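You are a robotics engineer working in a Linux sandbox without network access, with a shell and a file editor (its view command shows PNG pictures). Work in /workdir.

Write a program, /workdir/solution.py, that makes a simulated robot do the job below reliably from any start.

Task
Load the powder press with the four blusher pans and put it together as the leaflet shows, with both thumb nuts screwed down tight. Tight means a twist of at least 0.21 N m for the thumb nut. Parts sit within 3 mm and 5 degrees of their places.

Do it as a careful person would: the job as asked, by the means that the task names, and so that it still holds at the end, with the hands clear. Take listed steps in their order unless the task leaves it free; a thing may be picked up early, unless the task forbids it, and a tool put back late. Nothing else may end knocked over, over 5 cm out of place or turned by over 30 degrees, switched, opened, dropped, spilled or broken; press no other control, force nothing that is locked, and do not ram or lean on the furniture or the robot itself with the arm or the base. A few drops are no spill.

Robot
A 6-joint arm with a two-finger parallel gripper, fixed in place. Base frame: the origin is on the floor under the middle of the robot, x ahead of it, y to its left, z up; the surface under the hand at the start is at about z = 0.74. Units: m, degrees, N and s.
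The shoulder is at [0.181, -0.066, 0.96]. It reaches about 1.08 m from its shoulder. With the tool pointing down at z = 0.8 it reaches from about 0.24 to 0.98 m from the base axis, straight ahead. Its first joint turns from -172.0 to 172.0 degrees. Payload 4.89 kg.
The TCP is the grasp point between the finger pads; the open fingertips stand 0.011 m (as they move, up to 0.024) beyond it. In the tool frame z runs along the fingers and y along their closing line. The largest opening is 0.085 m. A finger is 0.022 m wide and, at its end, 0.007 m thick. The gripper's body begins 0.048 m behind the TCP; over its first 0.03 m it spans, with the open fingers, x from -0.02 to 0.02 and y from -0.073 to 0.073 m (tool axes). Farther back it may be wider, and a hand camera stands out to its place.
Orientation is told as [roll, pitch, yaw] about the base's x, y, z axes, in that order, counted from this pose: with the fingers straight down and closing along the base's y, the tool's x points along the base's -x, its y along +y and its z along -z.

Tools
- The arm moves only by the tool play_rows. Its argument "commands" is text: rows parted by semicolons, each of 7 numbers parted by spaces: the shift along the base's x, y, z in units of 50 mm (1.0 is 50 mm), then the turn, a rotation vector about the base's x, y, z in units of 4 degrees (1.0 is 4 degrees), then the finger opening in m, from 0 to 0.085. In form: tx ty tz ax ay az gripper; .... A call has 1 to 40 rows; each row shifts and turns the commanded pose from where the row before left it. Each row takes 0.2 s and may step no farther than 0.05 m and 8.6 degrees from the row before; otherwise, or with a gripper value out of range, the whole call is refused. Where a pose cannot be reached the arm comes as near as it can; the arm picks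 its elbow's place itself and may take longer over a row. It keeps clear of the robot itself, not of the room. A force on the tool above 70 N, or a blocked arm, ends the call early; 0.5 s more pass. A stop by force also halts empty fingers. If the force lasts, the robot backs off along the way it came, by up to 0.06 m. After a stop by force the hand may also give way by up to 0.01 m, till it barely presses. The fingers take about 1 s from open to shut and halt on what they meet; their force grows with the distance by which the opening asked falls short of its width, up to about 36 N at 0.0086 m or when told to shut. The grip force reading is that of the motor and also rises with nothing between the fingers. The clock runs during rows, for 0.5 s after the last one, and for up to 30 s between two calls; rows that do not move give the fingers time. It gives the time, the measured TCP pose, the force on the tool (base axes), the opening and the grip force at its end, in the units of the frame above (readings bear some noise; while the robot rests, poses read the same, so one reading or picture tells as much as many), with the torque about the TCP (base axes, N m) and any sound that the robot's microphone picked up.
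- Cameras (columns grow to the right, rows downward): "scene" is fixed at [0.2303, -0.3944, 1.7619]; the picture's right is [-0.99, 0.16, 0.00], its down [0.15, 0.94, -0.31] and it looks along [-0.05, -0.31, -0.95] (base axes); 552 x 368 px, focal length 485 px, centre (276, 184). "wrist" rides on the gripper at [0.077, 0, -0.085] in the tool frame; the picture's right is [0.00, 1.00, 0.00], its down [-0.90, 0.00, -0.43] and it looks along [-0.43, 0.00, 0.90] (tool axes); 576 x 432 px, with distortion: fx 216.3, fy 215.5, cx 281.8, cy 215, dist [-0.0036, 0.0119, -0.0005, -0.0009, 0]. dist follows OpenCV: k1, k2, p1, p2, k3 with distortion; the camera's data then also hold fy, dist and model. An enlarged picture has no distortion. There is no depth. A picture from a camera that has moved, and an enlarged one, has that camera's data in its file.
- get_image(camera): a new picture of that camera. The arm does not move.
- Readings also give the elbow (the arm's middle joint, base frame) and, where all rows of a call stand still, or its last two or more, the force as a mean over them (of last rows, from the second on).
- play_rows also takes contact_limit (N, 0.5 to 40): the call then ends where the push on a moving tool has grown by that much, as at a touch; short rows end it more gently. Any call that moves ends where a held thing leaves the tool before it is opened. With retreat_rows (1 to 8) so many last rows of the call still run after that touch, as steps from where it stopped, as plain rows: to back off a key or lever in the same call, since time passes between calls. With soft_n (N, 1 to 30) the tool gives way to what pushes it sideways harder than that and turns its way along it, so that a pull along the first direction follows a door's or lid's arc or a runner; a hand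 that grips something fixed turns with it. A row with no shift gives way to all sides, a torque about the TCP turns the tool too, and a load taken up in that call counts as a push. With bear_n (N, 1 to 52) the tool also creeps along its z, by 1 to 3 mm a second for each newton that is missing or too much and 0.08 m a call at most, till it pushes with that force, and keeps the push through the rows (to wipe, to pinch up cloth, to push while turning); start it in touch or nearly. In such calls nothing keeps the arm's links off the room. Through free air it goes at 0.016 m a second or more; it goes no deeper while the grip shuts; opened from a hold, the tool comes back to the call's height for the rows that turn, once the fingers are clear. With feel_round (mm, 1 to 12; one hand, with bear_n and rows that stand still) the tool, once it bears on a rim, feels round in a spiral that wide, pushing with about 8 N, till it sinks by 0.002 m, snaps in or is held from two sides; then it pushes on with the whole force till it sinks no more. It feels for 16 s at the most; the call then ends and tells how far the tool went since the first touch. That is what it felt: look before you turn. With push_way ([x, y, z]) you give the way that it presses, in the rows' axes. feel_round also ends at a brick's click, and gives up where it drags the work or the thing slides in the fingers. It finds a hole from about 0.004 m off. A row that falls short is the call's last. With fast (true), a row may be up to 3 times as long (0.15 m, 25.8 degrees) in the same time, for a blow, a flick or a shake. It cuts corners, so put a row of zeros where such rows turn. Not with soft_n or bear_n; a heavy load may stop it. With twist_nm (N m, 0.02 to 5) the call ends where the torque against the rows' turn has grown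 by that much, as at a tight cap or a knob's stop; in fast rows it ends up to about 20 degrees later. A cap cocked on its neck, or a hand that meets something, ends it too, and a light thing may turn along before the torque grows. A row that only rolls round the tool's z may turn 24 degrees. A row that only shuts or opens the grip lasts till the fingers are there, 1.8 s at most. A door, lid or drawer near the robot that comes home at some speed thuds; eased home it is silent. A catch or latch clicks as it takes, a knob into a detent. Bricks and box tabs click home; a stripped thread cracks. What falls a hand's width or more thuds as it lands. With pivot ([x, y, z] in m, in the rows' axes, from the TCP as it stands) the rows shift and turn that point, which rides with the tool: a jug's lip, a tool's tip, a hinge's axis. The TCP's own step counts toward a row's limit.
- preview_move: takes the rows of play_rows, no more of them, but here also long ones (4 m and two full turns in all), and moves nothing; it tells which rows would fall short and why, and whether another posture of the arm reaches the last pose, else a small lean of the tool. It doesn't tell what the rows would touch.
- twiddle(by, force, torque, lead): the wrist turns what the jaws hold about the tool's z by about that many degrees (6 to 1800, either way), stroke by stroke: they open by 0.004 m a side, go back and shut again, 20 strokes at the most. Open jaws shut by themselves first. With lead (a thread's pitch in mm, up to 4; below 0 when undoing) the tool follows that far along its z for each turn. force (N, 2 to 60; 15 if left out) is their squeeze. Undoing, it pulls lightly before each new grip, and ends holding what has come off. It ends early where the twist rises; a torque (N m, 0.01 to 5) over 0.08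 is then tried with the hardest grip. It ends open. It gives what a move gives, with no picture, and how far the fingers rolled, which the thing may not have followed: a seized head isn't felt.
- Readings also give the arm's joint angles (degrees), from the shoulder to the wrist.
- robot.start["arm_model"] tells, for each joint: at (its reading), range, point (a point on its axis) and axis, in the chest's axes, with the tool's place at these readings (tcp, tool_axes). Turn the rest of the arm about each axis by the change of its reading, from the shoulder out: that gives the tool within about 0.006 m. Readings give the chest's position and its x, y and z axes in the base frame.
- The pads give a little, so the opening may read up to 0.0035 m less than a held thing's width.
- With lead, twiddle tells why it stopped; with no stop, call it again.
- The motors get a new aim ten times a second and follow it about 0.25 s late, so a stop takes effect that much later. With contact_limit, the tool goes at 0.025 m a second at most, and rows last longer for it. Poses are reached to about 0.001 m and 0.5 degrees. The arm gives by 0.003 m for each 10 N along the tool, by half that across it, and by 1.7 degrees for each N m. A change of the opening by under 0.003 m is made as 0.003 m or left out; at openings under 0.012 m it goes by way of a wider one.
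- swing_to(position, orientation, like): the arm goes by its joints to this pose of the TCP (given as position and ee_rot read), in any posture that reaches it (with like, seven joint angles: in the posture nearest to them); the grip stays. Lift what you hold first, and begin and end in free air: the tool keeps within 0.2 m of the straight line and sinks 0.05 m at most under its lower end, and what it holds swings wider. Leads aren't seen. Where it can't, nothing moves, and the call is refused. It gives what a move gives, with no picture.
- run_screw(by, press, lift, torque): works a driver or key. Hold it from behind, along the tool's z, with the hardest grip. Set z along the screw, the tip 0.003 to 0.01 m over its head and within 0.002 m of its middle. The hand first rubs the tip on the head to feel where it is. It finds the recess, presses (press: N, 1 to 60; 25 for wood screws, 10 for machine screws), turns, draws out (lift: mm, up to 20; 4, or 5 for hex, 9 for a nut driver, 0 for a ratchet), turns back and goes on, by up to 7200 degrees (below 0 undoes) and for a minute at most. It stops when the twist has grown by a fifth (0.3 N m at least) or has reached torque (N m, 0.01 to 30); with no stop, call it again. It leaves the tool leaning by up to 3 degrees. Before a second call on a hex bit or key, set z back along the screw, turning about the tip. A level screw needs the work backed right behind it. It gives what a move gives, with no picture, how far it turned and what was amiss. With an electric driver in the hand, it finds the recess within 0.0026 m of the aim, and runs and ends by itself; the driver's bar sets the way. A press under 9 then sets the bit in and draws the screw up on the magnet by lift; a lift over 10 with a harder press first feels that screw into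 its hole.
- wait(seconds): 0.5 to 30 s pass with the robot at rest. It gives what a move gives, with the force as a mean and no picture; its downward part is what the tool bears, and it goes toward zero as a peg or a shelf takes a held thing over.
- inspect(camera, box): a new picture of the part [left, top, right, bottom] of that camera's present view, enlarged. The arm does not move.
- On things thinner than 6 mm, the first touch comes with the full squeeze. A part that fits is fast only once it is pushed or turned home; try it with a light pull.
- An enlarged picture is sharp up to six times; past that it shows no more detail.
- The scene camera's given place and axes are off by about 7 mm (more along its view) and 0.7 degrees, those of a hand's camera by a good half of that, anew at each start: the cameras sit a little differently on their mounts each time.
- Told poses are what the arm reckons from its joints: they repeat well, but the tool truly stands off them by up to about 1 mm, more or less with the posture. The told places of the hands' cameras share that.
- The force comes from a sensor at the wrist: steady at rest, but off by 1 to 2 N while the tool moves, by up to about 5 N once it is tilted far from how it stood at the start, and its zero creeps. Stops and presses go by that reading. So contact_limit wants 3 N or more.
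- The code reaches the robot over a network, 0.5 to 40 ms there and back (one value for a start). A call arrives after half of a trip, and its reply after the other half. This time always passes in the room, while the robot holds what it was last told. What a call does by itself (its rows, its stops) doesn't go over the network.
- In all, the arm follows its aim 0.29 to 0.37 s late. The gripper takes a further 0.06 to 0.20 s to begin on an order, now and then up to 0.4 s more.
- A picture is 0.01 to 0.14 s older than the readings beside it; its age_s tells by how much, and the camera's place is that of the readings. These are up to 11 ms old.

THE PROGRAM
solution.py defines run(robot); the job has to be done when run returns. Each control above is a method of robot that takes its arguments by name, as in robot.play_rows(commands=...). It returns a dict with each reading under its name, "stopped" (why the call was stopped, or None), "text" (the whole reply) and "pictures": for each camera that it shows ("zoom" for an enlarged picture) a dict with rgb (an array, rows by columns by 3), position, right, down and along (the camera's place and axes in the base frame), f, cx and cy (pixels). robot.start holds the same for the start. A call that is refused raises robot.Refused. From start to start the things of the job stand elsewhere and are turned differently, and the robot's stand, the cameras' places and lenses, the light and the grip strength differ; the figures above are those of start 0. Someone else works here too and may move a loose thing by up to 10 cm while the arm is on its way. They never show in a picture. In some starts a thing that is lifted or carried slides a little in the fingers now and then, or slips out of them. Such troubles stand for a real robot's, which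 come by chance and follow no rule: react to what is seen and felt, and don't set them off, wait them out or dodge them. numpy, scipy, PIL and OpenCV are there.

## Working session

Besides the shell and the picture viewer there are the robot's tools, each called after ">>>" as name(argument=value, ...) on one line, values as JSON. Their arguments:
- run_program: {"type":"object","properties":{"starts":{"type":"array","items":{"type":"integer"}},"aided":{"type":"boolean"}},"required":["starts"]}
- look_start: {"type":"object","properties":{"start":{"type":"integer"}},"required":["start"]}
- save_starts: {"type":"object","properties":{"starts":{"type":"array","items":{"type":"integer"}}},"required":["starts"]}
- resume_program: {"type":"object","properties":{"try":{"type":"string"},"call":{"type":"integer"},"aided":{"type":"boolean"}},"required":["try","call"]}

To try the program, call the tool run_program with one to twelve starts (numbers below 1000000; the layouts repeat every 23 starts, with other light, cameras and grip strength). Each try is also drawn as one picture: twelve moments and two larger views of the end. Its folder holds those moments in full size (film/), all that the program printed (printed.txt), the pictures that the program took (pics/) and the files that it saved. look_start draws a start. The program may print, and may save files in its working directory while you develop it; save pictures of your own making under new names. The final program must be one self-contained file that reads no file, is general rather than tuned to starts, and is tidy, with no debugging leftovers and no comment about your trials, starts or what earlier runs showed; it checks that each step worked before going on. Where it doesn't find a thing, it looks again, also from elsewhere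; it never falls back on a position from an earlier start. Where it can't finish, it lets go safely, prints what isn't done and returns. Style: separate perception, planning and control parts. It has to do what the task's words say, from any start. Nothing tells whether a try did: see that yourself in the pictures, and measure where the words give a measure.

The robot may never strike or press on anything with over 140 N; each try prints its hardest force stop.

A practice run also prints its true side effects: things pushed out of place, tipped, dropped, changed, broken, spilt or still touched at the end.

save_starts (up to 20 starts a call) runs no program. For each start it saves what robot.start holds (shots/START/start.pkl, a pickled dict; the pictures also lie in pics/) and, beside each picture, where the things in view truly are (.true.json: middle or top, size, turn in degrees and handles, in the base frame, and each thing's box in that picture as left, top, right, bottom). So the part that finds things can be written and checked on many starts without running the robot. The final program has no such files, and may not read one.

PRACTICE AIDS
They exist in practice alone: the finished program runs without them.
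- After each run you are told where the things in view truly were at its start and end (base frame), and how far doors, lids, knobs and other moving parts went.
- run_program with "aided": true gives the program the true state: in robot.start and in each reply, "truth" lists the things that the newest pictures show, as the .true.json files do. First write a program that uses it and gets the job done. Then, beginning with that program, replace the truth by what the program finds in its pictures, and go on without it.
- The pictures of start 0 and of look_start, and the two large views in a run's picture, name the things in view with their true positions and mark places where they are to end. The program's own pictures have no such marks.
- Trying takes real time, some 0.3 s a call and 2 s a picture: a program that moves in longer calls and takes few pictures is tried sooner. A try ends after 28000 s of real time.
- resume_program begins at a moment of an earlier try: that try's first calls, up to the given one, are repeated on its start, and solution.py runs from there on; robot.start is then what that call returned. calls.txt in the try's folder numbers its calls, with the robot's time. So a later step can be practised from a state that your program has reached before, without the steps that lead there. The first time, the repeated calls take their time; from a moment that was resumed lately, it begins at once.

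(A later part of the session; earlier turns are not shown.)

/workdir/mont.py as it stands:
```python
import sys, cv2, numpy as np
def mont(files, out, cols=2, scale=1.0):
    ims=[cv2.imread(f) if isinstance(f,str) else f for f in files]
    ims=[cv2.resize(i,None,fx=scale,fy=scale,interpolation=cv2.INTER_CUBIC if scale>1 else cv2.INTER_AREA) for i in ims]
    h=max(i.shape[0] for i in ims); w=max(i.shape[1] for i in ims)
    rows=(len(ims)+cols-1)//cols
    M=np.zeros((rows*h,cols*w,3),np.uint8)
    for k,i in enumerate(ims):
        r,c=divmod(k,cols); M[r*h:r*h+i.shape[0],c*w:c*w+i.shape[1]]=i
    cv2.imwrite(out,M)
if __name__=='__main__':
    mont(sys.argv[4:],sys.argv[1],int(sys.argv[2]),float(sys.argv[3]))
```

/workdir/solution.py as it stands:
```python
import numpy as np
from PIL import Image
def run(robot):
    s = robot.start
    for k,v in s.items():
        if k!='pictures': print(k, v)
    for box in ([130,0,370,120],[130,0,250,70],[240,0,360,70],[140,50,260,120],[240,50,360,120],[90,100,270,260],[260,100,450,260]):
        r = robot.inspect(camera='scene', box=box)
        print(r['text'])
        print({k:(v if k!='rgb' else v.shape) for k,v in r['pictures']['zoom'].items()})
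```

View /workdir/tmp/a.png

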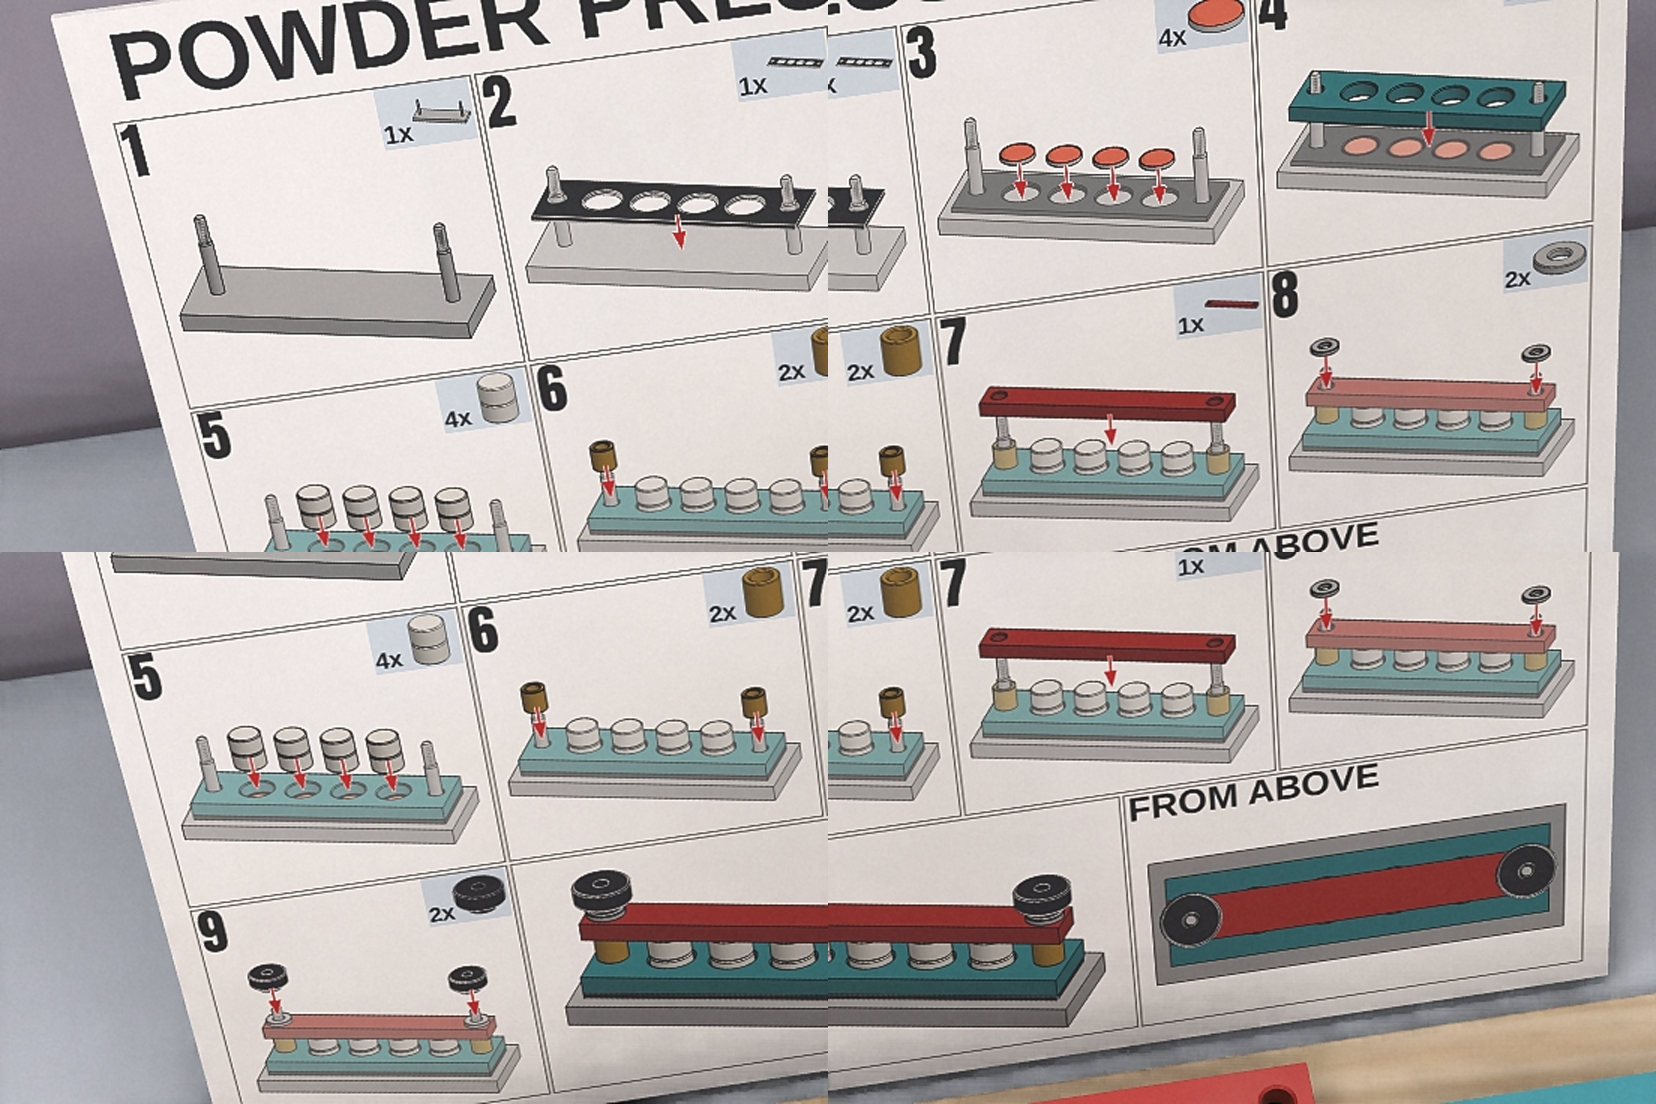

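View /workdir/tmp/b.png

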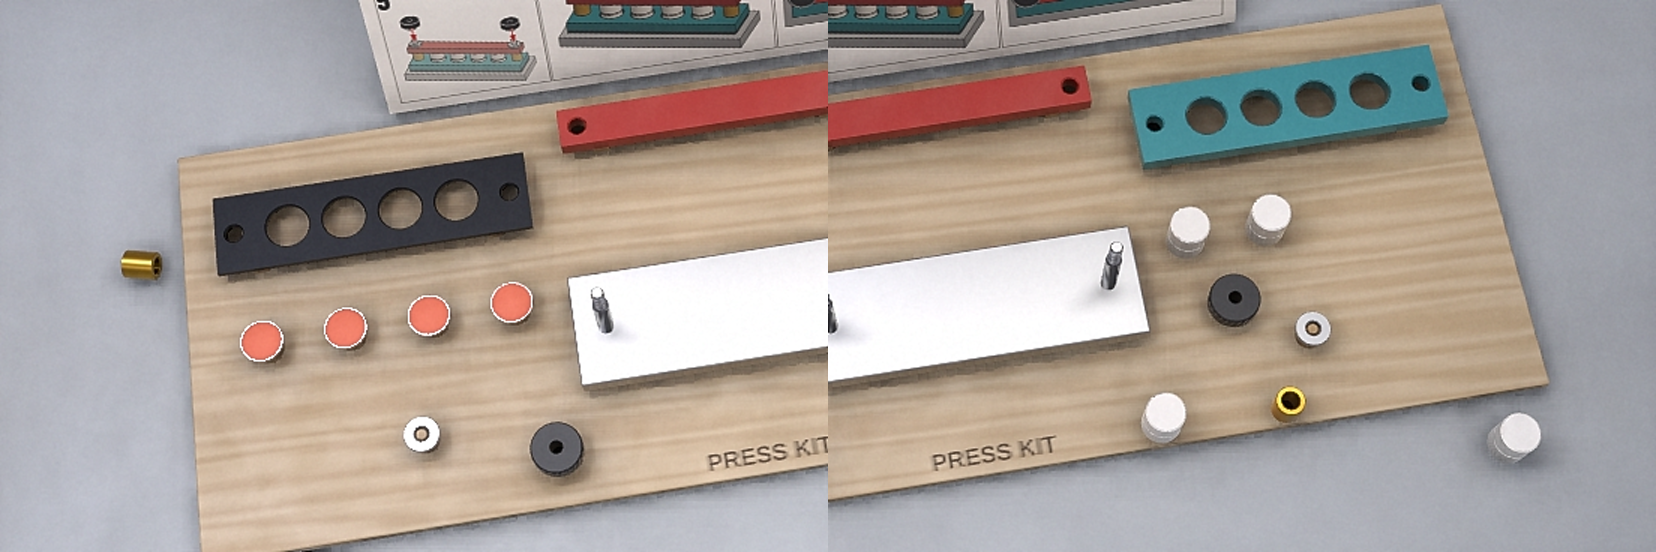

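```bash
cd /workdir; python3 mont.py tmp/a.png 3 1.0 shots/{0,1,2,3,4,5,6,7,8,9,10,11}/pics/000_scene.png; python3 - <<'EOF'
import json,pickle
for s in range(12):
    d=pickle.load(open(f'shots/{s}/start.pkl','rb'))
    print('==',s,d['position'],d['ee_rot'],d['joint angles'], d['chest position'], d['pictures']['scene']['position'], d['pictures']['scene']['f'], d['pictures']['scene']['rgb'].shape)
    T={}
    for c in ('scene','wrist'):
        for t in json.load(open(f'shots/{s}/pics/000_{c}.true.json'))['things']:
            T[(t['name'],tuple(t['centre']))]=t
    for k in sorted(T):
        t=T[k]; print('  ',t['name'],t['centre'],t['size'],t['yaw'],t['tilt'],t['foot_top_z'], {k:v for k,v in t.items() if k not in ('name','centre','size','yaw','tilt','foot_top_z','box')})
EOF
```

```text
== 0 [-0.1956, -0.7508, 1.068] [0.0, 0.0, 0.0] [-118.5, 43.4, 0.0, 40.6, 84.0, 90.0, -118.5] [-0.0001, 0.0001, 0.9599] [ 0.2303 -0.3944  1.7619] 485.2 (368, 552, 3)
   blusher pan [0.324, -0.732, 0.764] [0.026, 0.026, 0.005] 180.0 0 [0.761, 0.766] {}
   blusher pan [0.376, -0.732, 0.764] [0.026, 0.026, 0.005] 180.0 0 [0.761, 0.766] {}
   blusher pan [0.428, -0.732, 0.764] [0.026, 0.026, 0.005] 180.0 0 [0.761, 0.766] {}
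   blusher pan [0.48, -0.732, 0.764] [0.026, 0.026, 0.005] 180.0 0 [0.761, 0.766] {}
   guide plate [-0.045, -0.807, 0.765] [0.2, 0.052, 0.012] 180.0 0 [0.759, 0.771] {}
   nest plate [0.405, -0.807, 0.761] [0.2, 0.052, 0.004] 180.0 0 [0.759, 0.763] {}
   press base [0.18, -0.707, 0.789] [0.216, 0.072, 0.081] 180.0 0 [0.749, 0.83] {}
   pressure bar [0.18, -0.842, 0.765] [0.2, 0.026, 0.012] 180.0 0 [0.759, 0.771] {}
   punch [-0.136, -0.571, 0.755] [0.025, 0.025, 0.03] -16.0 0 [0.74, 0.77] {}
   punch [-0.016, -0.732, 0.764] [0.025, 0.025, 0.03] 180.0 0 [0.749, 0.779] {}
   punch [0.036, -0.732, 0.764] [0.025, 0.025, 0.03] 180.0 0 [0.749, 0.779] {}
   punch [0.075, -0.616, 0.764] [0.025, 0.025, 0.03] 135.0 0 [0.749, 0.779] {}
   stop sleeve [-0.003, -0.613, 0.759] [0.018, 0.018, 0.02] 36.0 0 [0.749, 0.769] {}
   stop sleeve [0.556, -0.801, 0.749] [0.018, 0.018, 0.02] 76.0 90 [0.739, 0.759] {}
   thick washer [-0.028, -0.657, 0.763] [0.022, 0.022, 0.004] 180.0 0 [0.761, 0.765] {}
   thick washer [0.388, -0.657, 0.763] [0.022, 0.022, 0.004] 180.0 0 [0.761, 0.765] {}
== 1 [0.392, -0.4338, 1.0666] [-0.1, 0.0, 0.1] [-66.8, 6.0, 0.0, 94.9, 100.9, 90.0, -66.9] [0.0, -0.0001, 0.9598] [ 0.3732 -0.3593  1.7477] 482.5 (368, 552, 3)
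   blusher pan [0.474, -0.732, 0.764] [0.026, 0.026, 0.005] -180.0 0 [0.761, 0.766] {}
   blusher pan [0.526, -0.732, 0.764] [0.026, 0.026, 0.005] -180.0 0 [0.761, 0.766] {}
   blusher pan [0.578, -0.732, 0.764] [0.026, 0.026, 0.005] 180.0 0 [0.761, 0.766] {}
   blusher pan [0.63, -0.732, 0.764] [0.026, 0.026, 0.005] -180.0 0 [0.761, 0.766] {}
   guide plate [0.105, -0.807, 0.765] [0.2, 0.052, 0.012] -180.0 0 [0.759, 0.771] {}
   nest plate [0.555, -0.807, 0.761] [0.2, 0.052, 0.004] -180.0 0 [0.759, 0.763] {}
   press base [0.33, -0.707, 0.789] [0.216, 0.072, 0.081] -180.0 0 [0.749, 0.83] {}
   pressure bar [0.33, -0.842, 0.765] [0.2, 0.026, 0.012] -180.0 0 [0.759, 0.771] {}
   punch [0.027, -0.616, 0.764] [0.025, 0.025, 0.03] 57.0 0 [0.749, 0.779] {}
   punch [0.137, -0.721, 0.764] [0.025, 0.025, 0.03] 163.0 0 [0.749, 0.779] {}
   punch [0.213, -0.577, 0.752] [0.025, 0.025, 0.03] -1.0 90 [0.736, 0.769] {}
   punch [0.269, -0.637, 0.764] [0.025, 0.025, 0.03] -2.0 0 [0.749, 0.779] {}
   stop sleeve [0.092, -0.621, 0.759] [0.018, 0.018, 0.02] 5.0 0 [0.749, 0.769] {}
   stop sleeve [0.625, -0.615, 0.759] [0.018, 0.018, 0.02] -103.0 0 [0.749, 0.769] {}
   thick washer [0.122, -0.657, 0.763] [0.022, 0.022, 0.004] -180.0 0 [0.761, 0.765] {}
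   thick washer [0.538, -0.657, 0.763] [0.022, 0.022, 0.004] -180.0 0 [0.761, 0.765] {}
== 2 [0.2693, -0.3461, 1.0112] [0.0, 0.0, 0.1] [-78.2, -12.4, 0.0, 120.5, 108.1, 90.0, -78.3] [0.0, -0.0001, 0.96] [ 0.2737 -0.3573  1.76  ] 505.5 (368, 552, 3)
   blusher pan [0.374, -0.782, 0.764] [0.026, 0.026, 0.005] 180.0 0 [0.761, 0.766] {}
   blusher pan [0.426, -0.782, 0.764] [0.026, 0.026, 0.005] 180.0 0 [0.761, 0.766] {}
   blusher pan [0.478, -0.782, 0.764] [0.026, 0.026, 0.005] 180.0 0 [0.761, 0.766] {}
   blusher pan [0.53, -0.782, 0.764] [0.026, 0.026, 0.005] 180.0 0 [0.761, 0.766] {}
   guide plate [0.005, -0.857, 0.765] [0.2, 0.052, 0.012] 180.0 0 [0.759, 0.771] {}
   nest plate [0.455, -0.857, 0.761] [0.2, 0.052, 0.004] 180.0 0 [0.759, 0.763] {}
   press base [0.23, -0.757, 0.789] [0.216, 0.072, 0.081] 180.0 0 [0.749, 0.83] {}
   pressure bar [0.23, -0.892, 0.765] [0.2, 0.026, 0.012] 180.0 0 [0.759, 0.771] {}
   punch [-0.119, -0.664, 0.764] [0.025, 0.025, 0.03] 100.0 0 [0.749, 0.779] {}
   punch [-0.026, -0.656, 0.764] [0.025, 0.025, 0.03] 65.0 0 [0.749, 0.779] {}
   punch [0.034, -0.782, 0.764] [0.025, 0.025, 0.03] 180.0 0 [0.749, 0.779] {}
   punch [0.242, -0.68, 0.764] [0.025, 0.025, 0.03] -116.0 0 [0.749, 0.779] {}
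   stop sleeve [0.292, -0.658, 0.759] [0.018, 0.018, 0.02] -177.0 0 [0.749, 0.769] {}
   stop sleeve [0.564, -0.687, 0.759] [0.018, 0.018, 0.02] 7.0 0 [0.749, 0.769] {}
   thick washer [0.022, -0.707, 0.763] [0.022, 0.022, 0.004] 180.0 0 [0.761, 0.765] {}
   thick washer [0.438, -0.707, 0.763] [0.022, 0.022, 0.004] 180.0 0 [0.761, 0.765] {}
== 3 [-0.0578, 0.4335, 1.0906] [0.0, -0.1, 0.0] [87.9, -8.1, 0.0, 105.2, 97.0, 90.1, 87.8] [0.0001, 0.0, 0.9599] [0.0821 0.5021 1.8144] 474.4 (368, 552, 3)
   blusher pan [0.214, 0.822, 0.764] [0.026, 0.026, 0.005] -45.0 0 [0.761, 0.766] {}
   blusher pan [0.25, 0.785, 0.764] [0.026, 0.026, 0.005] -45.0 0 [0.761, 0.766] {}
   blusher pan [0.287, 0.748, 0.764] [0.026, 0.026, 0.005] -45.0 0 [0.761, 0.766] {}
   blusher pan [0.324, 0.711, 0.764] [0.026, 0.026, 0.005] -45.0 0 [0.761, 0.766] {}
   guide plate [0.638, 0.503, 0.765] [0.2, 0.052, 0.012] -45.0 0 [0.759, 0.771] {}
   nest plate [0.32, 0.822, 0.761] [0.2, 0.052, 0.004] -45.0 0 [0.759, 0.763] {}
   press base [0.408, 0.592, 0.789] [0.216, 0.072, 0.081] -45.0 0 [0.749, 0.83] {}
   pressure bar [0.503, 0.687, 0.765] [0.2, 0.026, 0.012] -45.0 0 [0.759, 0.771] {}
   punch [0.476, 0.459, 0.764] [0.025, 0.025, 0.03] -2.0 0 [0.749, 0.779] {}
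   punch [0.528, 0.508, 0.764] [0.025, 0.025, 0.03] -45.0 0 [0.749, 0.779] {}
   punch [0.566, 0.329, 0.764] [0.025, 0.025, 0.03] -173.0 0 [0.749, 0.779] {}
   punch [0.696, 0.288, 0.755] [0.025, 0.025, 0.03] -123.0 0 [0.74, 0.77] {}
   stop sleeve [0.144, 0.887, 0.75] [0.018, 0.018, 0.02] -15.0 0 [0.74, 0.76] {}
   stop sleeve [0.458, 0.306, 0.75] [0.018, 0.018, 0.02] 133.0 0 [0.74, 0.76] {}
   thick washer [0.226, 0.704, 0.763] [0.022, 0.022, 0.004] -45.0 0 [0.761, 0.765] {}
   thick washer [0.52, 0.409, 0.763] [0.022, 0.022, 0.004] -45.0 0 [0.761, 0.765] {}
== 4 [0.5219, -0.3275, 1.062] [0.0, 0.0, 0.0] [-49.0, 8.9, 0.0, 92.3, 101.2, 90.0, -49.0] [-0.0001, -0.0002, 0.9601] [ 0.3773 -0.3701  1.7687] 492.3 (368, 552, 3)
   blusher pan [0.324, -0.732, 0.764] [0.026, 0.026, 0.005] 180.0 0 [0.761, 0.766] {}
   blusher pan [0.376, -0.732, 0.764] [0.026, 0.026, 0.005] 180.0 0 [0.761, 0.766] {}
   blusher pan [0.428, -0.732, 0.764] [0.026, 0.026, 0.005] 180.0 0 [0.761, 0.766] {}
   blusher pan [0.48, -0.732, 0.764] [0.026, 0.026, 0.005] -180.0 0 [0.761, 0.766] {}
   guide plate [-0.045, -0.807, 0.765] [0.2, 0.052, 0.012] 180.0 0 [0.759, 0.771] {}
   nest plate [0.405, -0.807, 0.761] [0.2, 0.052, 0.004] 180.0 0 [0.759, 0.763] {}
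   press base [0.19, -0.646, 0.788] [0.216, 0.072, 0.081] -101.0 1 [0.746, 0.831] {}
   pressure bar [0.18, -0.842, 0.765] [0.2, 0.026, 0.012] 180.0 0 [0.759, 0.771] {}
   punch [-0.135, -0.569, 0.752] [0.025, 0.025, 0.03] -179.0 90 [0.736, 0.769] {}
   punch [-0.067, -0.54, 0.755] [0.025, 0.025, 0.03] -81.0 0 [0.74, 0.77] {}
   punch [0.085, -0.679, 0.764] [0.025, 0.025, 0.03] -36.0 0 [0.749, 0.779] {}
   punch [0.087, -0.731, 0.764] [0.025, 0.025, 0.03] 20.0 0 [0.749, 0.779] {}
   stop sleeve [-0.139, -0.717, 0.759] [0.018, 0.018, 0.02] -46.0 0 [0.749, 0.769] {}
   stop sleeve [0.409, -0.541, 0.75] [0.018, 0.018, 0.02] 114.0 0 [0.74, 0.76] {}
   thick washer [-0.028, -0.657, 0.763] [0.022, 0.022, 0.004] 180.0 0 [0.761, 0.765] {}
   thick washer [0.388, -0.657, 0.763] [0.022, 0.022, 0.004] 180.0 0 [0.761, 0.765] {}
== 5 [0.514, -0.3485, 1.0147] [0.0, 0.0, 0.0] [-51.0, 11.3, 0.0, 96.5, 107.9, 90.0, -51.1] [0.0001, -0.0, 0.9601] [ 0.1773 -0.3365  1.8203] 505.5 (368, 552, 3)
   blusher pan [0.274, -0.732, 0.764] [0.026, 0.026, 0.005] 180.0 0 [0.761, 0.766] {}
   blusher pan [0.326, -0.732, 0.764] [0.026, 0.026, 0.005] 180.0 0 [0.761, 0.766] {}
   blusher pan [0.378, -0.732, 0.764] [0.026, 0.026, 0.005] 180.0 0 [0.761, 0.766] {}
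   blusher pan [0.43, -0.732, 0.764] [0.026, 0.026, 0.005] 180.0 0 [0.761, 0.766] {}
   guide plate [-0.095, -0.807, 0.765] [0.2, 0.052, 0.012] 180.0 0 [0.759, 0.771] {}
   nest plate [0.355, -0.807, 0.761] [0.2, 0.052, 0.004] 180.0 0 [0.759, 0.763] {}
   press base [0.112, -0.63, 0.788] [0.216, 0.072, 0.081] -106.0 1 [0.745, 0.831] {}
   pressure bar [0.13, -0.842, 0.765] [0.2, 0.026, 0.012] 180.0 0 [0.759, 0.771] {}
   punch [-0.282, -0.667, 0.755] [0.025, 0.025, 0.03] -89.0 0 [0.74, 0.77] {}
   punch [-0.205, -0.634, 0.764] [0.025, 0.025, 0.03] -9.0 0 [0.749, 0.779] {}
   punch [-0.074, -0.748, 0.764] [0.025, 0.025, 0.03] -10.0 0 [0.749, 0.779] {}
   punch [-0.067, -0.698, 0.764] [0.025, 0.025, 0.03] -83.0 0 [0.749, 0.779] {}
   stop sleeve [-0.103, -0.611, 0.759] [0.018, 0.018, 0.02] 180.0 0 [0.749, 0.769] {}
   stop sleeve [0.238, -0.619, 0.759] [0.018, 0.018, 0.02] 114.0 0 [0.749, 0.769] {}
   thick washer [-0.078, -0.657, 0.763] [0.022, 0.022, 0.004] 180.0 0 [0.761, 0.765] {}
   thick washer [0.338, -0.657, 0.763] [0.022, 0.022, 0.004] 180.0 0 [0.761, 0.765] {}
== 6 [0.3643, -0.3706, 0.9919] [0.0, 0.1, 0.1] [-66.8, -0.2, 0.0, 112.9, 112.7, 90.1, -66.9] [-0.0001, -0.0001, 0.96] [ 0.0731 -0.4317  1.7661] 483.8 (368, 552, 3)
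   blusher pan [0.324, -0.732, 0.764] [0.026, 0.026, 0.005] 180.0 0 [0.761, 0.766] {}
   blusher pan [0.376, -0.732, 0.764] [0.026, 0.026, 0.005] 180.0 0 [0.761, 0.766] {}
   blusher pan [0.428, -0.732, 0.764] [0.026, 0.026, 0.005] 180.0 0 [0.761, 0.766] {}
   blusher pan [0.48, -0.732, 0.764] [0.026, 0.026, 0.005] 180.0 0 [0.761, 0.766] {}
   guide plate [-0.045, -0.807, 0.765] [0.2, 0.052, 0.012] 180.0 0 [0.759, 0.771] {}
   nest plate [0.405, -0.807, 0.761] [0.2, 0.052, 0.004] 180.0 0 [0.759, 0.763] {}
   press base [0.18, -0.707, 0.789] [0.216, 0.072, 0.081] 180.0 0 [0.749, 0.83] {}
   pressure bar [0.18, -0.842, 0.765] [0.2, 0.026, 0.012] 180.0 0 [0.759, 0.771] {}
   punch [-0.09, -0.869, 0.764] [0.025, 0.025, 0.03] 39.0 0 [0.749, 0.779] {}
   punch [-0.058, -0.709, 0.764] [0.025, 0.025, 0.03] 162.0 0 [0.749, 0.779] {}
   punch [0.036, -0.732, 0.764] [0.025, 0.025, 0.03] 180.0 0 [0.749, 0.779] {}
   punch [0.09, -0.629, 0.764] [0.025, 0.025, 0.03] 38.0 0 [0.749, 0.779] {}
   stop sleeve [-0.182, -0.77, 0.749] [0.018, 0.018, 0.02] 92.0 90 [0.738, 0.76] {}
   stop sleeve [0.442, -0.913, 0.75] [0.018, 0.018, 0.02] 145.0 0 [0.74, 0.76] {}
   thick washer [-0.028, -0.657, 0.763] [0.022, 0.022, 0.004] -180.0 0 [0.761, 0.765] {}
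   thick washer [0.388, -0.657, 0.763] [0.022, 0.022, 0.004] -180.0 0 [0.761, 0.765] {}
== 7 [0.3741, -0.2836, 0.9969] [0.0, 0.0, 0.0] [-60.6, -8.7, 0.0, 119.8, 111.1, 90.0, -60.6] [0.0, -0.0001, 0.96] [-8.000e-04 -4.911e-01  1.775e+00] 396.8 (368, 552, 3)
   blusher pan [0.424, -0.782, 0.764] [0.026, 0.026, 0.005] 180.0 0 [0.761, 0.766] {}
   blusher pan [0.476, -0.782, 0.764] [0.026, 0.026, 0.005] 180.0 0 [0.761, 0.766] {}
   blusher pan [0.528, -0.782, 0.764] [0.026, 0.026, 0.005] 180.0 0 [0.761, 0.766] {}
   blusher pan [0.58, -0.782, 0.764] [0.026, 0.026, 0.005] 180.0 0 [0.761, 0.766] {}
   guide plate [0.055, -0.857, 0.765] [0.2, 0.052, 0.012] 180.0 0 [0.759, 0.771] {}
   nest plate [0.505, -0.857, 0.761] [0.2, 0.052, 0.004] 180.0 0 [0.759, 0.763] {}
   press base [0.28, -0.757, 0.789] [0.216, 0.072, 0.081] 180.0 0 [0.749, 0.83] {}
   pressure bar [0.28, -0.892, 0.765] [0.2, 0.026, 0.012] 180.0 0 [0.759, 0.771] {}
   punch [-0.087, -0.736, 0.755] [0.025, 0.025, 0.03] 3.0 0 [0.74, 0.77] {}
   punch [0.073, -0.754, 0.764] [0.025, 0.025, 0.03] 153.0 0 [0.749, 0.779] {}
   punch [0.13, -0.767, 0.764] [0.025, 0.025, 0.03] 97.0 0 [0.749, 0.779] {}
   punch [0.249, -0.668, 0.764] [0.025, 0.025, 0.03] -105.0 0 [0.749, 0.779] {}
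   stop sleeve [0.019, -0.783, 0.759] [0.018, 0.018, 0.02] 87.0 0 [0.749, 0.769] {}
   stop sleeve [0.49, -0.586, 0.75] [0.018, 0.018, 0.02] 152.0 0 [0.74, 0.76] {}
   thick washer [0.072, -0.707, 0.763] [0.022, 0.022, 0.004] 180.0 0 [0.761, 0.765] {}
   thick washer [0.488, -0.707, 0.763] [0.022, 0.022, 0.004] 180.0 0 [0.761, 0.765] {}
== 8 [0.4328, -0.3625, 1.0445] [0.0, 0.1, 0.0] [-59.1, 3.1, 0.0, 101.4, 104.4, 90.1, -59.1] [0.0, 0.0001, 0.9601] [ 0.1027 -0.451   1.789 ] 489.2 (368, 552, 3)
   blusher pan [0.377, -0.779, 0.764] [0.026, 0.026, 0.005] 180.0 0 [0.761, 0.766] {}
   blusher pan [0.429, -0.779, 0.764] [0.026, 0.026, 0.005] 180.0 0 [0.761, 0.766] {}
   blusher pan [0.481, -0.78, 0.764] [0.026, 0.026, 0.005] 180.0 0 [0.761, 0.766] {}
   blusher pan [0.533, -0.78, 0.764] [0.026, 0.026, 0.005] 180.0 0 [0.761, 0.766] {}
   guide plate [0.008, -0.852, 0.765] [0.2, 0.052, 0.012] 180.0 0 [0.759, 0.771] {}
   nest plate [0.458, -0.854, 0.761] [0.2, 0.052, 0.004] 180.0 0 [0.759, 0.763] {}
   press base [0.247, -0.682, 0.789] [0.216, 0.072, 0.081] 10.0 0 [0.749, 0.83] {}
   pressure bar [0.233, -0.888, 0.765] [0.2, 0.026, 0.012] 180.0 0 [0.759, 0.771] {}
   punch [-0.151, -0.826, 0.752] [0.025, 0.025, 0.03] -94.0 90 [0.735, 0.77] {}
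   punch [-0.074, -0.796, 0.764] [0.025, 0.025, 0.03] 69.0 0 [0.749, 0.779] {}
   punch [0.037, -0.777, 0.764] [0.025, 0.025, 0.03] 180.0 0 [0.749, 0.779] {}
   punch [0.13, -0.774, 0.764] [0.025, 0.025, 0.03] 80.0 0 [0.749, 0.779] {}
   stop sleeve [0.019, -0.543, 0.75] [0.018, 0.018, 0.02] 89.0 0 [0.74, 0.76] {}
   stop sleeve [0.459, -0.668, 0.759] [0.018, 0.018, 0.02] 147.0 0 [0.749, 0.769] {}
   thick washer [0.026, -0.702, 0.763] [0.022, 0.022, 0.004] 180.0 0 [0.761, 0.765] {}
   thick washer [0.442, -0.704, 0.763] [0.022, 0.022, 0.004] 180.0 0 [0.761, 0.765] {}
== 9 [0.3704, -0.2859, 1.0383] [-0.1, 0.0, 0.0] [-61.1, -10.8, 0.0, 115.1, 104.4, 90.1, -61.2] [-0.0002, -0.0, 0.96] [ 0.2765 -0.4375  1.8229] 505.5 (368, 552, 3)
   blusher pan [0.474, -0.732, 0.764] [0.026, 0.026, 0.005] 180.0 0 [0.761, 0.766] {}
   blusher pan [0.526, -0.732, 0.764] [0.026, 0.026, 0.005] 180.0 0 [0.761, 0.766] {}
   blusher pan [0.578, -0.732, 0.764] [0.026, 0.026, 0.005] 180.0 0 [0.761, 0.766] {}
   blusher pan [0.63, -0.732, 0.764] [0.026, 0.026, 0.005] 180.0 0 [0.761, 0.766] {}
   guide plate [0.105, -0.807, 0.765] [0.2, 0.052, 0.012] 180.0 0 [0.759, 0.771] {}
   nest plate [0.555, -0.807, 0.761] [0.2, 0.052, 0.004] 180.0 0 [0.759, 0.763] {}
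   press base [0.346, -0.635, 0.788] [0.216, 0.072, 0.081] -47.0 2 [0.745, 0.832] {}
   pressure bar [0.33, -0.842, 0.765] [0.2, 0.026, 0.012] 180.0 0 [0.759, 0.771] {}
   punch [-0.096, -0.611, 0.755] [0.025, 0.025, 0.03] -25.0 0 [0.74, 0.77] {}
   punch [0.134, -0.732, 0.764] [0.025, 0.025, 0.03] -180.0 0 [0.749, 0.779] {}
   punch [0.186, -0.732, 0.764] [0.025, 0.025, 0.03] -180.0 0 [0.749, 0.779] {}
   punch [0.186, -0.61, 0.764] [0.025, 0.025, 0.03] -168.0 0 [0.749, 0.779] {}
   stop sleeve [-0.014, -0.699, 0.759] [0.018, 0.018, 0.02] 101.0 0 [0.749, 0.769] {}
   stop sleeve [0.569, -0.572, 0.75] [0.018, 0.018, 0.02] -53.0 0 [0.74, 0.76] {}
   thick washer [0.122, -0.657, 0.763] [0.022, 0.022, 0.004] 180.0 0 [0.761, 0.765] {}
   thick washer [0.538, -0.657, 0.763] [0.022, 0.022, 0.004] 180.0 0 [0.761, 0.765] {}
== 10 [0.2612, -0.494, 1.0812] [0.0, 0.0, 0.0] [-82.4, 3.9, 0.0, 95.0, 98.9, 90.0, -82.4] [0.0001, 0.0001, 0.9599] [ 0.2391 -0.4696  1.7451] 505.5 (368, 552, 3)
   blusher pan [0.374, -0.732, 0.764] [0.026, 0.026, 0.005] 180.0 0 [0.761, 0.766] {}
   blusher pan [0.426, -0.732, 0.764] [0.026, 0.026, 0.005] 180.0 0 [0.761, 0.766] {}
   blusher pan [0.478, -0.732, 0.764] [0.026, 0.026, 0.005] 180.0 0 [0.761, 0.766] {}
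   blusher pan [0.53, -0.732, 0.764] [0.026, 0.026, 0.005] 180.0 0 [0.761, 0.766] {}
   guide plate [0.005, -0.807, 0.765] [0.2, 0.052, 0.012] 180.0 0 [0.759, 0.771] {}
   nest plate [0.455, -0.807, 0.761] [0.2, 0.052, 0.004] 180.0 0 [0.759, 0.763] {}
   press base [0.225, -0.665, 0.788] [0.216, 0.072, 0.081] 88.0 1 [0.746, 0.83] {}
   pressure bar [0.23, -0.842, 0.765] [0.2, 0.026, 0.012] 180.0 0 [0.759, 0.771] {}
   punch [-0.106, -0.713, 0.764] [0.025, 0.025, 0.03] -170.0 0 [0.749, 0.779] {}
   punch [-0.016, -0.527, 0.755] [0.025, 0.025, 0.03] 112.0 0 [0.74, 0.77] {}
   punch [0.034, -0.732, 0.764] [0.025, 0.025, 0.03] -180.0 0 [0.749, 0.779] {}
   punch [0.086, -0.732, 0.764] [0.025, 0.025, 0.03] -180.0 0 [0.749, 0.779] {}
   stop sleeve [-0.009, -0.58, 0.749] [0.018, 0.018, 0.02] 177.0 90 [0.738, 0.76] {}
   stop sleeve [0.532, -0.663, 0.759] [0.018, 0.018, 0.02] -7.0 0 [0.749, 0.769] {}
   thick washer [0.022, -0.657, 0.763] [0.022, 0.022, 0.004] 180.0 0 [0.761, 0.765] {}
   thick washer [0.438, -0.657, 0.763] [0.022, 0.022, 0.004] 180.0 0 [0.761, 0.765] {}
== 11 [0.3396, -0.3666, 1.0397] [-0.2, 0.0, 0.2] [-69.5, -5.1, 0.0, 110.1, 105.2, 90.1, -69.7] [-0.0001, -0.0, 0.96] [ 0.2624 -0.4159  1.7709] 500.7 (368, 552, 3)
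   blusher pan [0.374, -0.732, 0.764] [0.026, 0.026, 0.005] 180.0 0 [0.761, 0.766] {}
   blusher pan [0.426, -0.732, 0.764] [0.026, 0.026, 0.005] 180.0 0 [0.761, 0.766] {}
   blusher pan [0.478, -0.732, 0.764] [0.026, 0.026, 0.005] -180.0 0 [0.761, 0.766] {}
   blusher pan [0.53, -0.732, 0.764] [0.026, 0.026, 0.005] 180.0 0 [0.761, 0.766] {}
   guide plate [0.005, -0.807, 0.765] [0.2, 0.052, 0.012] 180.0 0 [0.759, 0.771] {}
   nest plate [0.455, -0.807, 0.761] [0.2, 0.052, 0.004] 180.0 0 [0.759, 0.763] {}
   press base [0.204, -0.628, 0.788] [0.216, 0.072, 0.081] 60.0 1 [0.745, 0.831] {}
   pressure bar [0.23, -0.842, 0.765] [0.2, 0.026, 0.012] 180.0 0 [0.759, 0.771] {}
   punch [-0.031, -0.655, 0.764] [0.025, 0.025, 0.03] -123.0 0 [0.749, 0.779] {}
   punch [0.01, -0.55, 0.755] [0.025, 0.025, 0.03] -27.0 0 [0.74, 0.77] {}
   punch [0.043, -0.698, 0.764] [0.025, 0.025, 0.03] -78.0 0 [0.749, 0.779] {}
   punch [0.086, -0.732, 0.764] [0.025, 0.025, 0.03] -180.0 0 [0.749, 0.779] {}
   stop sleeve [0.09, -0.581, 0.749] [0.018, 0.018, 0.02] -180.0 90 [0.738, 0.76] {}
   stop sleeve [0.365, -0.584, 0.749] [0.018, 0.018, 0.02] 3.0 90 [0.736, 0.761] {}
   thick washer [0.022, -0.657, 0.763] [0.022, 0.022, 0.004] -180.0 0 [0.761, 0.765] {}
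   thick washer [0.438, -0.657, 0.763] [0.022, 0.022, 0.004] 180.0 0 [0.761, 0.765] {}
```

View /workdir/tmp/a.png

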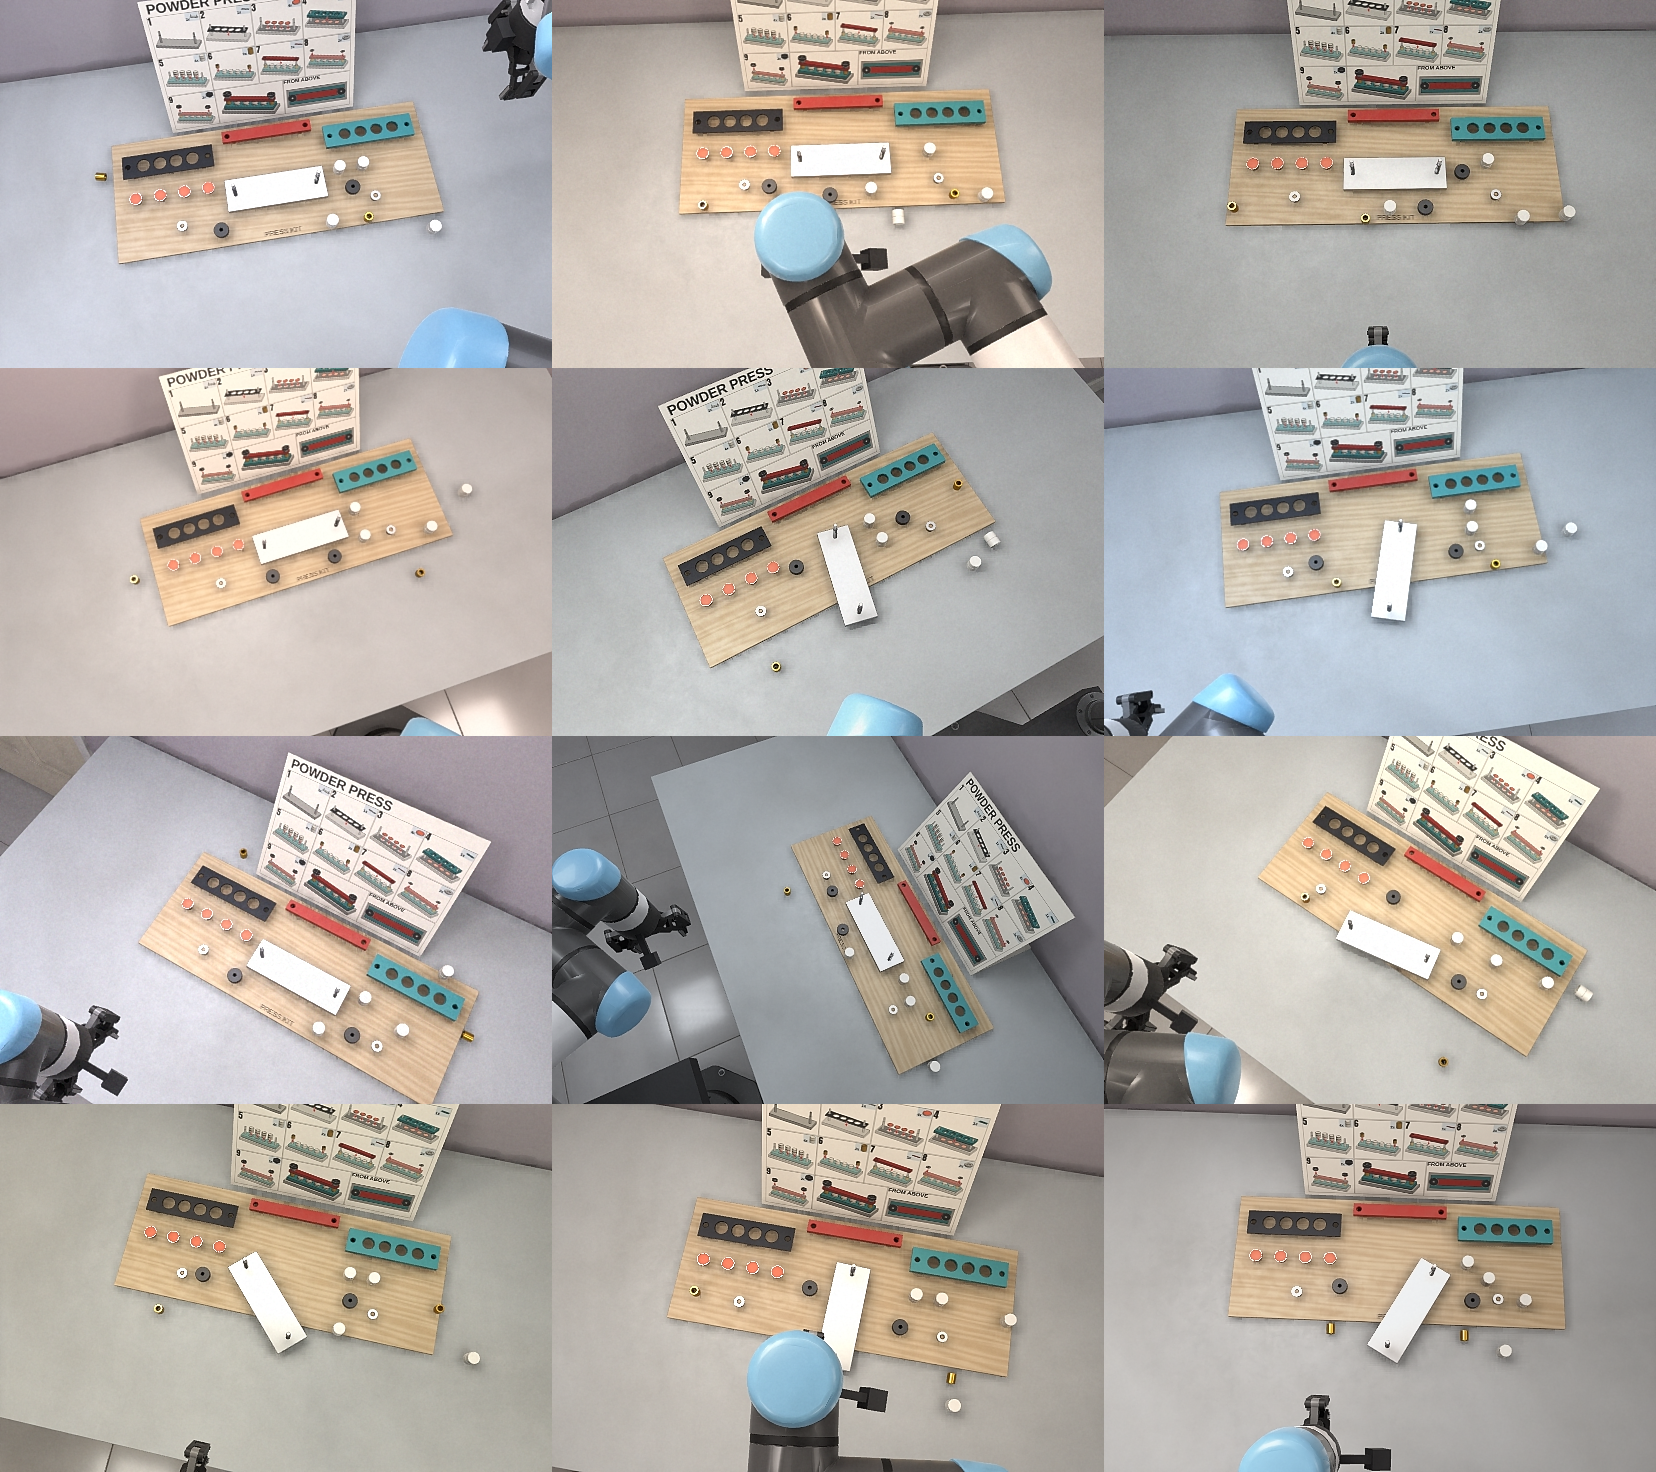

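```bash
cd /workdir; cat > lib0.py <<'EOF'
import time, pickle
import numpy as np
import cv2
from scipy.spatial.transform import Rotation as Rot
R0 = np.diag([-1.0, 1.0, -1.0])
def rot_of(e): return Rot.from_euler('xyz', e, degrees=True).as_matrix() @ R0
def down(yaw, tilt=0.0):
    return Rot.from_euler('z', yaw, degrees=True).as_matrix() @ Rot.from_euler('y', tilt, degrees=True).as_matrix() @ R0
class Arm:
    def __init__(s, robot):
        s.r = robot; s.take(robot.start); s.g = min(0.085, robot.start['width']); s.shots=[]
    def take(s, o):
        s.o = o; s.p = np.array(o['position'], float); s.R = rot_of(o['ee_rot']); return o
    def rows(s, p=None, R=None, g=None, step=0.045, astep=8.0, hold=0):
        p = s.p if p is None else np.array(p, float); R = s.R if R is None else R
        if g is not None: s.g = g
        d = p - s.p; w = Rot.from_matrix(R @ s.R.T).as_rotvec(degrees=True)
        n = max(1, int(np.ceil(max(np.linalg.norm(d)/step, np.linalg.norm(w)/astep))))
        row = ' '.join('%.5f' % v for v in (*(d/n/0.05), *(w/n/4), s.g))
        return ';'.join([row]*n + ['0 0 0 0 0 0 %.5f' % s.g]*hold)
    def go(s, p=None, R=None, g=None, step=0.045, astep=8.0, hold=0, **kw):
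        t=time.time()
        o = s.take(s.r.play_rows(commands=s.rows(p, R, g, step, astep, hold), **kw))
        print('go', None if p is None else np.round(p,4), '->', o['position'], o['ee_rot'], 'F', o['contact_force'], 'T', o['torque'], 'w', o['width'], o['grip_force'], o['stopped'], 't', o['t'], 'real %.1f'%(time.time()-t), list(o.get('pictures',{})))
        return o
    def pic(s, box=None):
        t=time.time()
        o = s.r.get_image(camera='wrist') if box is None else s.r.inspect(camera='wrist', box=box)
        c = o['pictures']['wrist' if box is None else 'zoom']
        s.shots.append((s.p.copy(), s.R.copy(), c))
        print('pic', box, 'real %.1f'%(time.time()-t), [k for k in o])
        return c
EOF
cat > exp.py <<'EOF'
def run(robot):
    a = Arm(robot)
    a.go([0.18,-0.66,1.0], down(0)); print(a.o['text'])
    a.pic()
    a.go([0.18,-0.707,0.90], down(0)); a.pic()
    a.go([0.18,-0.707,0.90], down(0)); 
    a.go([0.18,-0.707,0.90], down(-90),hold=2); a.pic(); a.pic([90,80,480,370])
    a.go([0.264,-0.707,0.86], down(-90),hold=2); a.pic(); a.pic([216,200,360,308]); a.pic([216,130,360,238])
    a.go([0.35,-0.732,0.80], down(-90),hold=2); a.pic(); a.pic([196,170,380,308])
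    a.go([0.405,-0.807,0.81], down(-90),hold=2); a.pic(); a.pic([90,80,480,370])
    a.go([0.405,-0.707,0.9], down(-90),hold=2)
    a.go([0.0,-0.70,0.9], down(-90),hold=2)
    a.go([0.0,-0.732,0.81], down(-90),hold=2); a.pic(); a.pic([196,170,380,308])
    a.go([0.0,-0.68,0.81], down(-90),hold=2); a.pic(); a.pic([196,170,380,308])
    a.go([0.0,-0.807,0.81], down(-90),hold=2); a.pic(); a.pic([196,170,380,308])
    a.go([0.0,-0.70,0.95], down(-90),hold=2)
    pickle.dump(a.shots, open('shots.pkl','wb'))
EOF
cat lib0.py exp.py > solution.py
```

```text
(no output)
```

>>> run_program(starts=[0], aided=true)

```text
start 0: the program ran to its end; ended at 21 s after 30 calls; force stops 0; side effects: none; picture: runs/003_start0/film.png
truly, at the start (base frame, m): press base middle [0.18, -0.707, 0.789], turned 180.0 degrees; nest plate middle [0.405, -0.807, 0.761], turned 180.0 degrees; guide plate middle [-0.045, -0.807, 0.765], turned 180.0 degrees; pressure bar middle [0.18, -0.842, 0.765], turned 180.0 degrees; blusher pan middle [0.48, -0.732, 0.764], turned 180.0 degrees; punch middle [0.075, -0.616, 0.764], turned 135.0 degrees; blusher pan middle [0.428, -0.732, 0.764], turned 180.0 degrees; punch middle [-0.136, -0.571, 0.755], turned -16.0 degrees; blusher pan middle [0.376, -0.732, 0.764], turned 180.0 degrees; punch middle [-0.016, -0.732, 0.764], turned 180.0 degrees; blusher pan middle [0.324, -0.732, 0.764], turned 180.0 degrees; punch middle [0.036, -0.732, 0.764], turned 180.0 degrees; stop sleeve middle [0.556, -0.801, 0.749], turned 76.0 degrees; thick washer middle [0.388, -0.657, 0.763], turned 180.0 degrees; stop sleeve middle [-0.003, -0.613, 0.759], turned 36.0 degrees; thick washer middle [-0.028, -0.657, 0.763], turned 180.0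 degrees
truly, at the end (base frame, m): press base middle [0.18, -0.707, 0.789], turned 180.0 degrees; nest plate middle [0.405, -0.807, 0.761], turned 180.0 degrees; guide plate middle [-0.045, -0.807, 0.765], turned 180.0 degrees; pressure bar middle [0.18, -0.842, 0.765], turned 180.0 degrees; blusher pan middle [0.48, -0.732, 0.764], turned 180.0 degrees; punch middle [0.075, -0.616, 0.764], turned 135.0 degrees; blusher pan middle [0.428, -0.732, 0.764], turned 180.0 degrees; punch middle [-0.136, -0.571, 0.755], turned -16.0 degrees; blusher pan middle [0.376, -0.732, 0.764], turned 180.0 degrees; punch middle [-0.016, -0.732, 0.764], turned 180.0 degrees; blusher pan middle [0.324, -0.732, 0.764], turned 180.0 degrees; punch middle [0.036, -0.732, 0.764], turned 180.0 degrees; stop sleeve middle [0.556, -0.801, 0.749], turned 76.0 degrees; thick washer middle [0.388, -0.657, 0.763], turned 180.0 degrees; stop sleeve middle [-0.003, -0.613, 0.759], turned 36.0 degrees; thick washer middle [-0.028, -0.657, 0.763], turned 180.0 degrees
 0.0851 0.1 None t 4.7 real 0.5 []
pic None real 0.5 ['stopped', 'text', 'taken', 'truth', 'pictures']
pic [216, 200, 360, 308] real 0.4 ['stopped', 'text', '4.00 times; it has an f, cx and cy of its own', 'truth', 'pictures']
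pic [216, 130, 360, 238] real 0.4 ['stopped', 'text', '4.00 times; it has an f, cx and cy of its own', 'truth', 'pictures']
go [ 0.35  -0.732  0.8  ] -> [-0.1879, -0.7492, 1.0658] [0.0, 0.0, 0.0] F [-0.3, 0.2, 0.0] T [-0.03, -0.04, 0.0] w 0.0851 0.1 None t 5.5 real 0.6 []
pic None real 0.6 ['stopped', 'text', 'taken', 'truth', 'pictures']
pic [196, 170, 380, 308] real 0.4 ['stopped', 'text', '3.13 times; it has an f, cx and cy of its own', 'truth', 'pictures']
go [ 0.405 -0.807  0.81 ] -> [0.4046, -0.8071, 0.8094] [-0.2, 0.2, -90.1] F [-0.3, 0.5, 0.3] T [-0.08, -0.03, 0.01] w 0.0851 0.1 None t 9.5 real 1.8 []
pic None real 0.7 ['stopped', 'text', 'taken', 'truth', 'pictures']
pic [90, 80, 480, 370] real 0.5 ['stopped', 'text', '1.48 times; it has an f, cx and cy of its own', 'truth', 'pictures']
go [ 0.405 -0.707  0.9  ] -> [0.4054, -0.7075, 0.9005] [0.1, -0.3, -90.0] F [-0.2, 0.1, 0.0] T [-0.01, -0.04, 0.0] w 0.0851 0.1 None t 11.4 real 0.9 []
go [ 0.  -0.7  0.9] -> [0.0002, -0.6993, 0.899] [0.1, 0.2, -90.1] F [0.4, -0.2, 0.1] T [0.03, 0.06, 0.01] w 0.0851 0.1 None t 14.4 real 1.6 []
go [ 0.    -0.732  0.81 ] -> [-0.0001, -0.7321, 0.8104] [0.0, -0.1, -90.1] F [0.0, 0.1, 0.0] T [-0.01, 0.01, 0.01] w 0.0851 0.1 None t 16.0 real 0.8 []
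pic None real 0.7 ['stopped', 'text', 'taken', 'truth', 'pictures']
pic [196, 170, 380, 308] real 0.6 ['stopped', 'text', '3.13 times; it has an f, cx and cy of its own', 'truth', 'pictures']
go [ 0.   -0.68  0.81] -> [-0.0001, -0.6806, 0.81] [0.0, -0.1, -90.1] F [0.1, -0.1, -0.1] T [0.02, 0.0, 0.01] w 0.0851 0.1 None t 17.4 real 0.7 []
pic None real 0.8 ['stopped', 'text', 'taken', 'truth', 'pictures']
pic [196, 170, 380, 308] real 0.5 ['stopped', 'text', '3.13 times; it has an f, cx and cy of its own', 'truth', 'pictures']
go [ 0.    -0.807  0.81 ] -> [-0.0, -0.806, 0.8101] [0.0, -0.1, -90.1] F [-0.1, 0.1, -0.1] T [-0.01, 0.0, 0.01] w 0.0851 0.1 None t 19.0 real 0.8 []
pic None real 0.7 ['stopped', 'text', 'taken', 'truth', 'pictures']
pic [196, 170, 380, 308] real 0.5 ['stopped', 'text', '3.13 times; it has an f, cx and cy of its own', 'truth', 'pictures']
go [ 0.   -0.7   0.95] -> [-0.0001, -0.7005, 0.9502] [0.1, 0.0, -89.6] F [0.1, -0.2, 0.0] T [0.02, 0.0, 0.01] w 0.0851 0.0 None t 20.8 real 0.8 []
```

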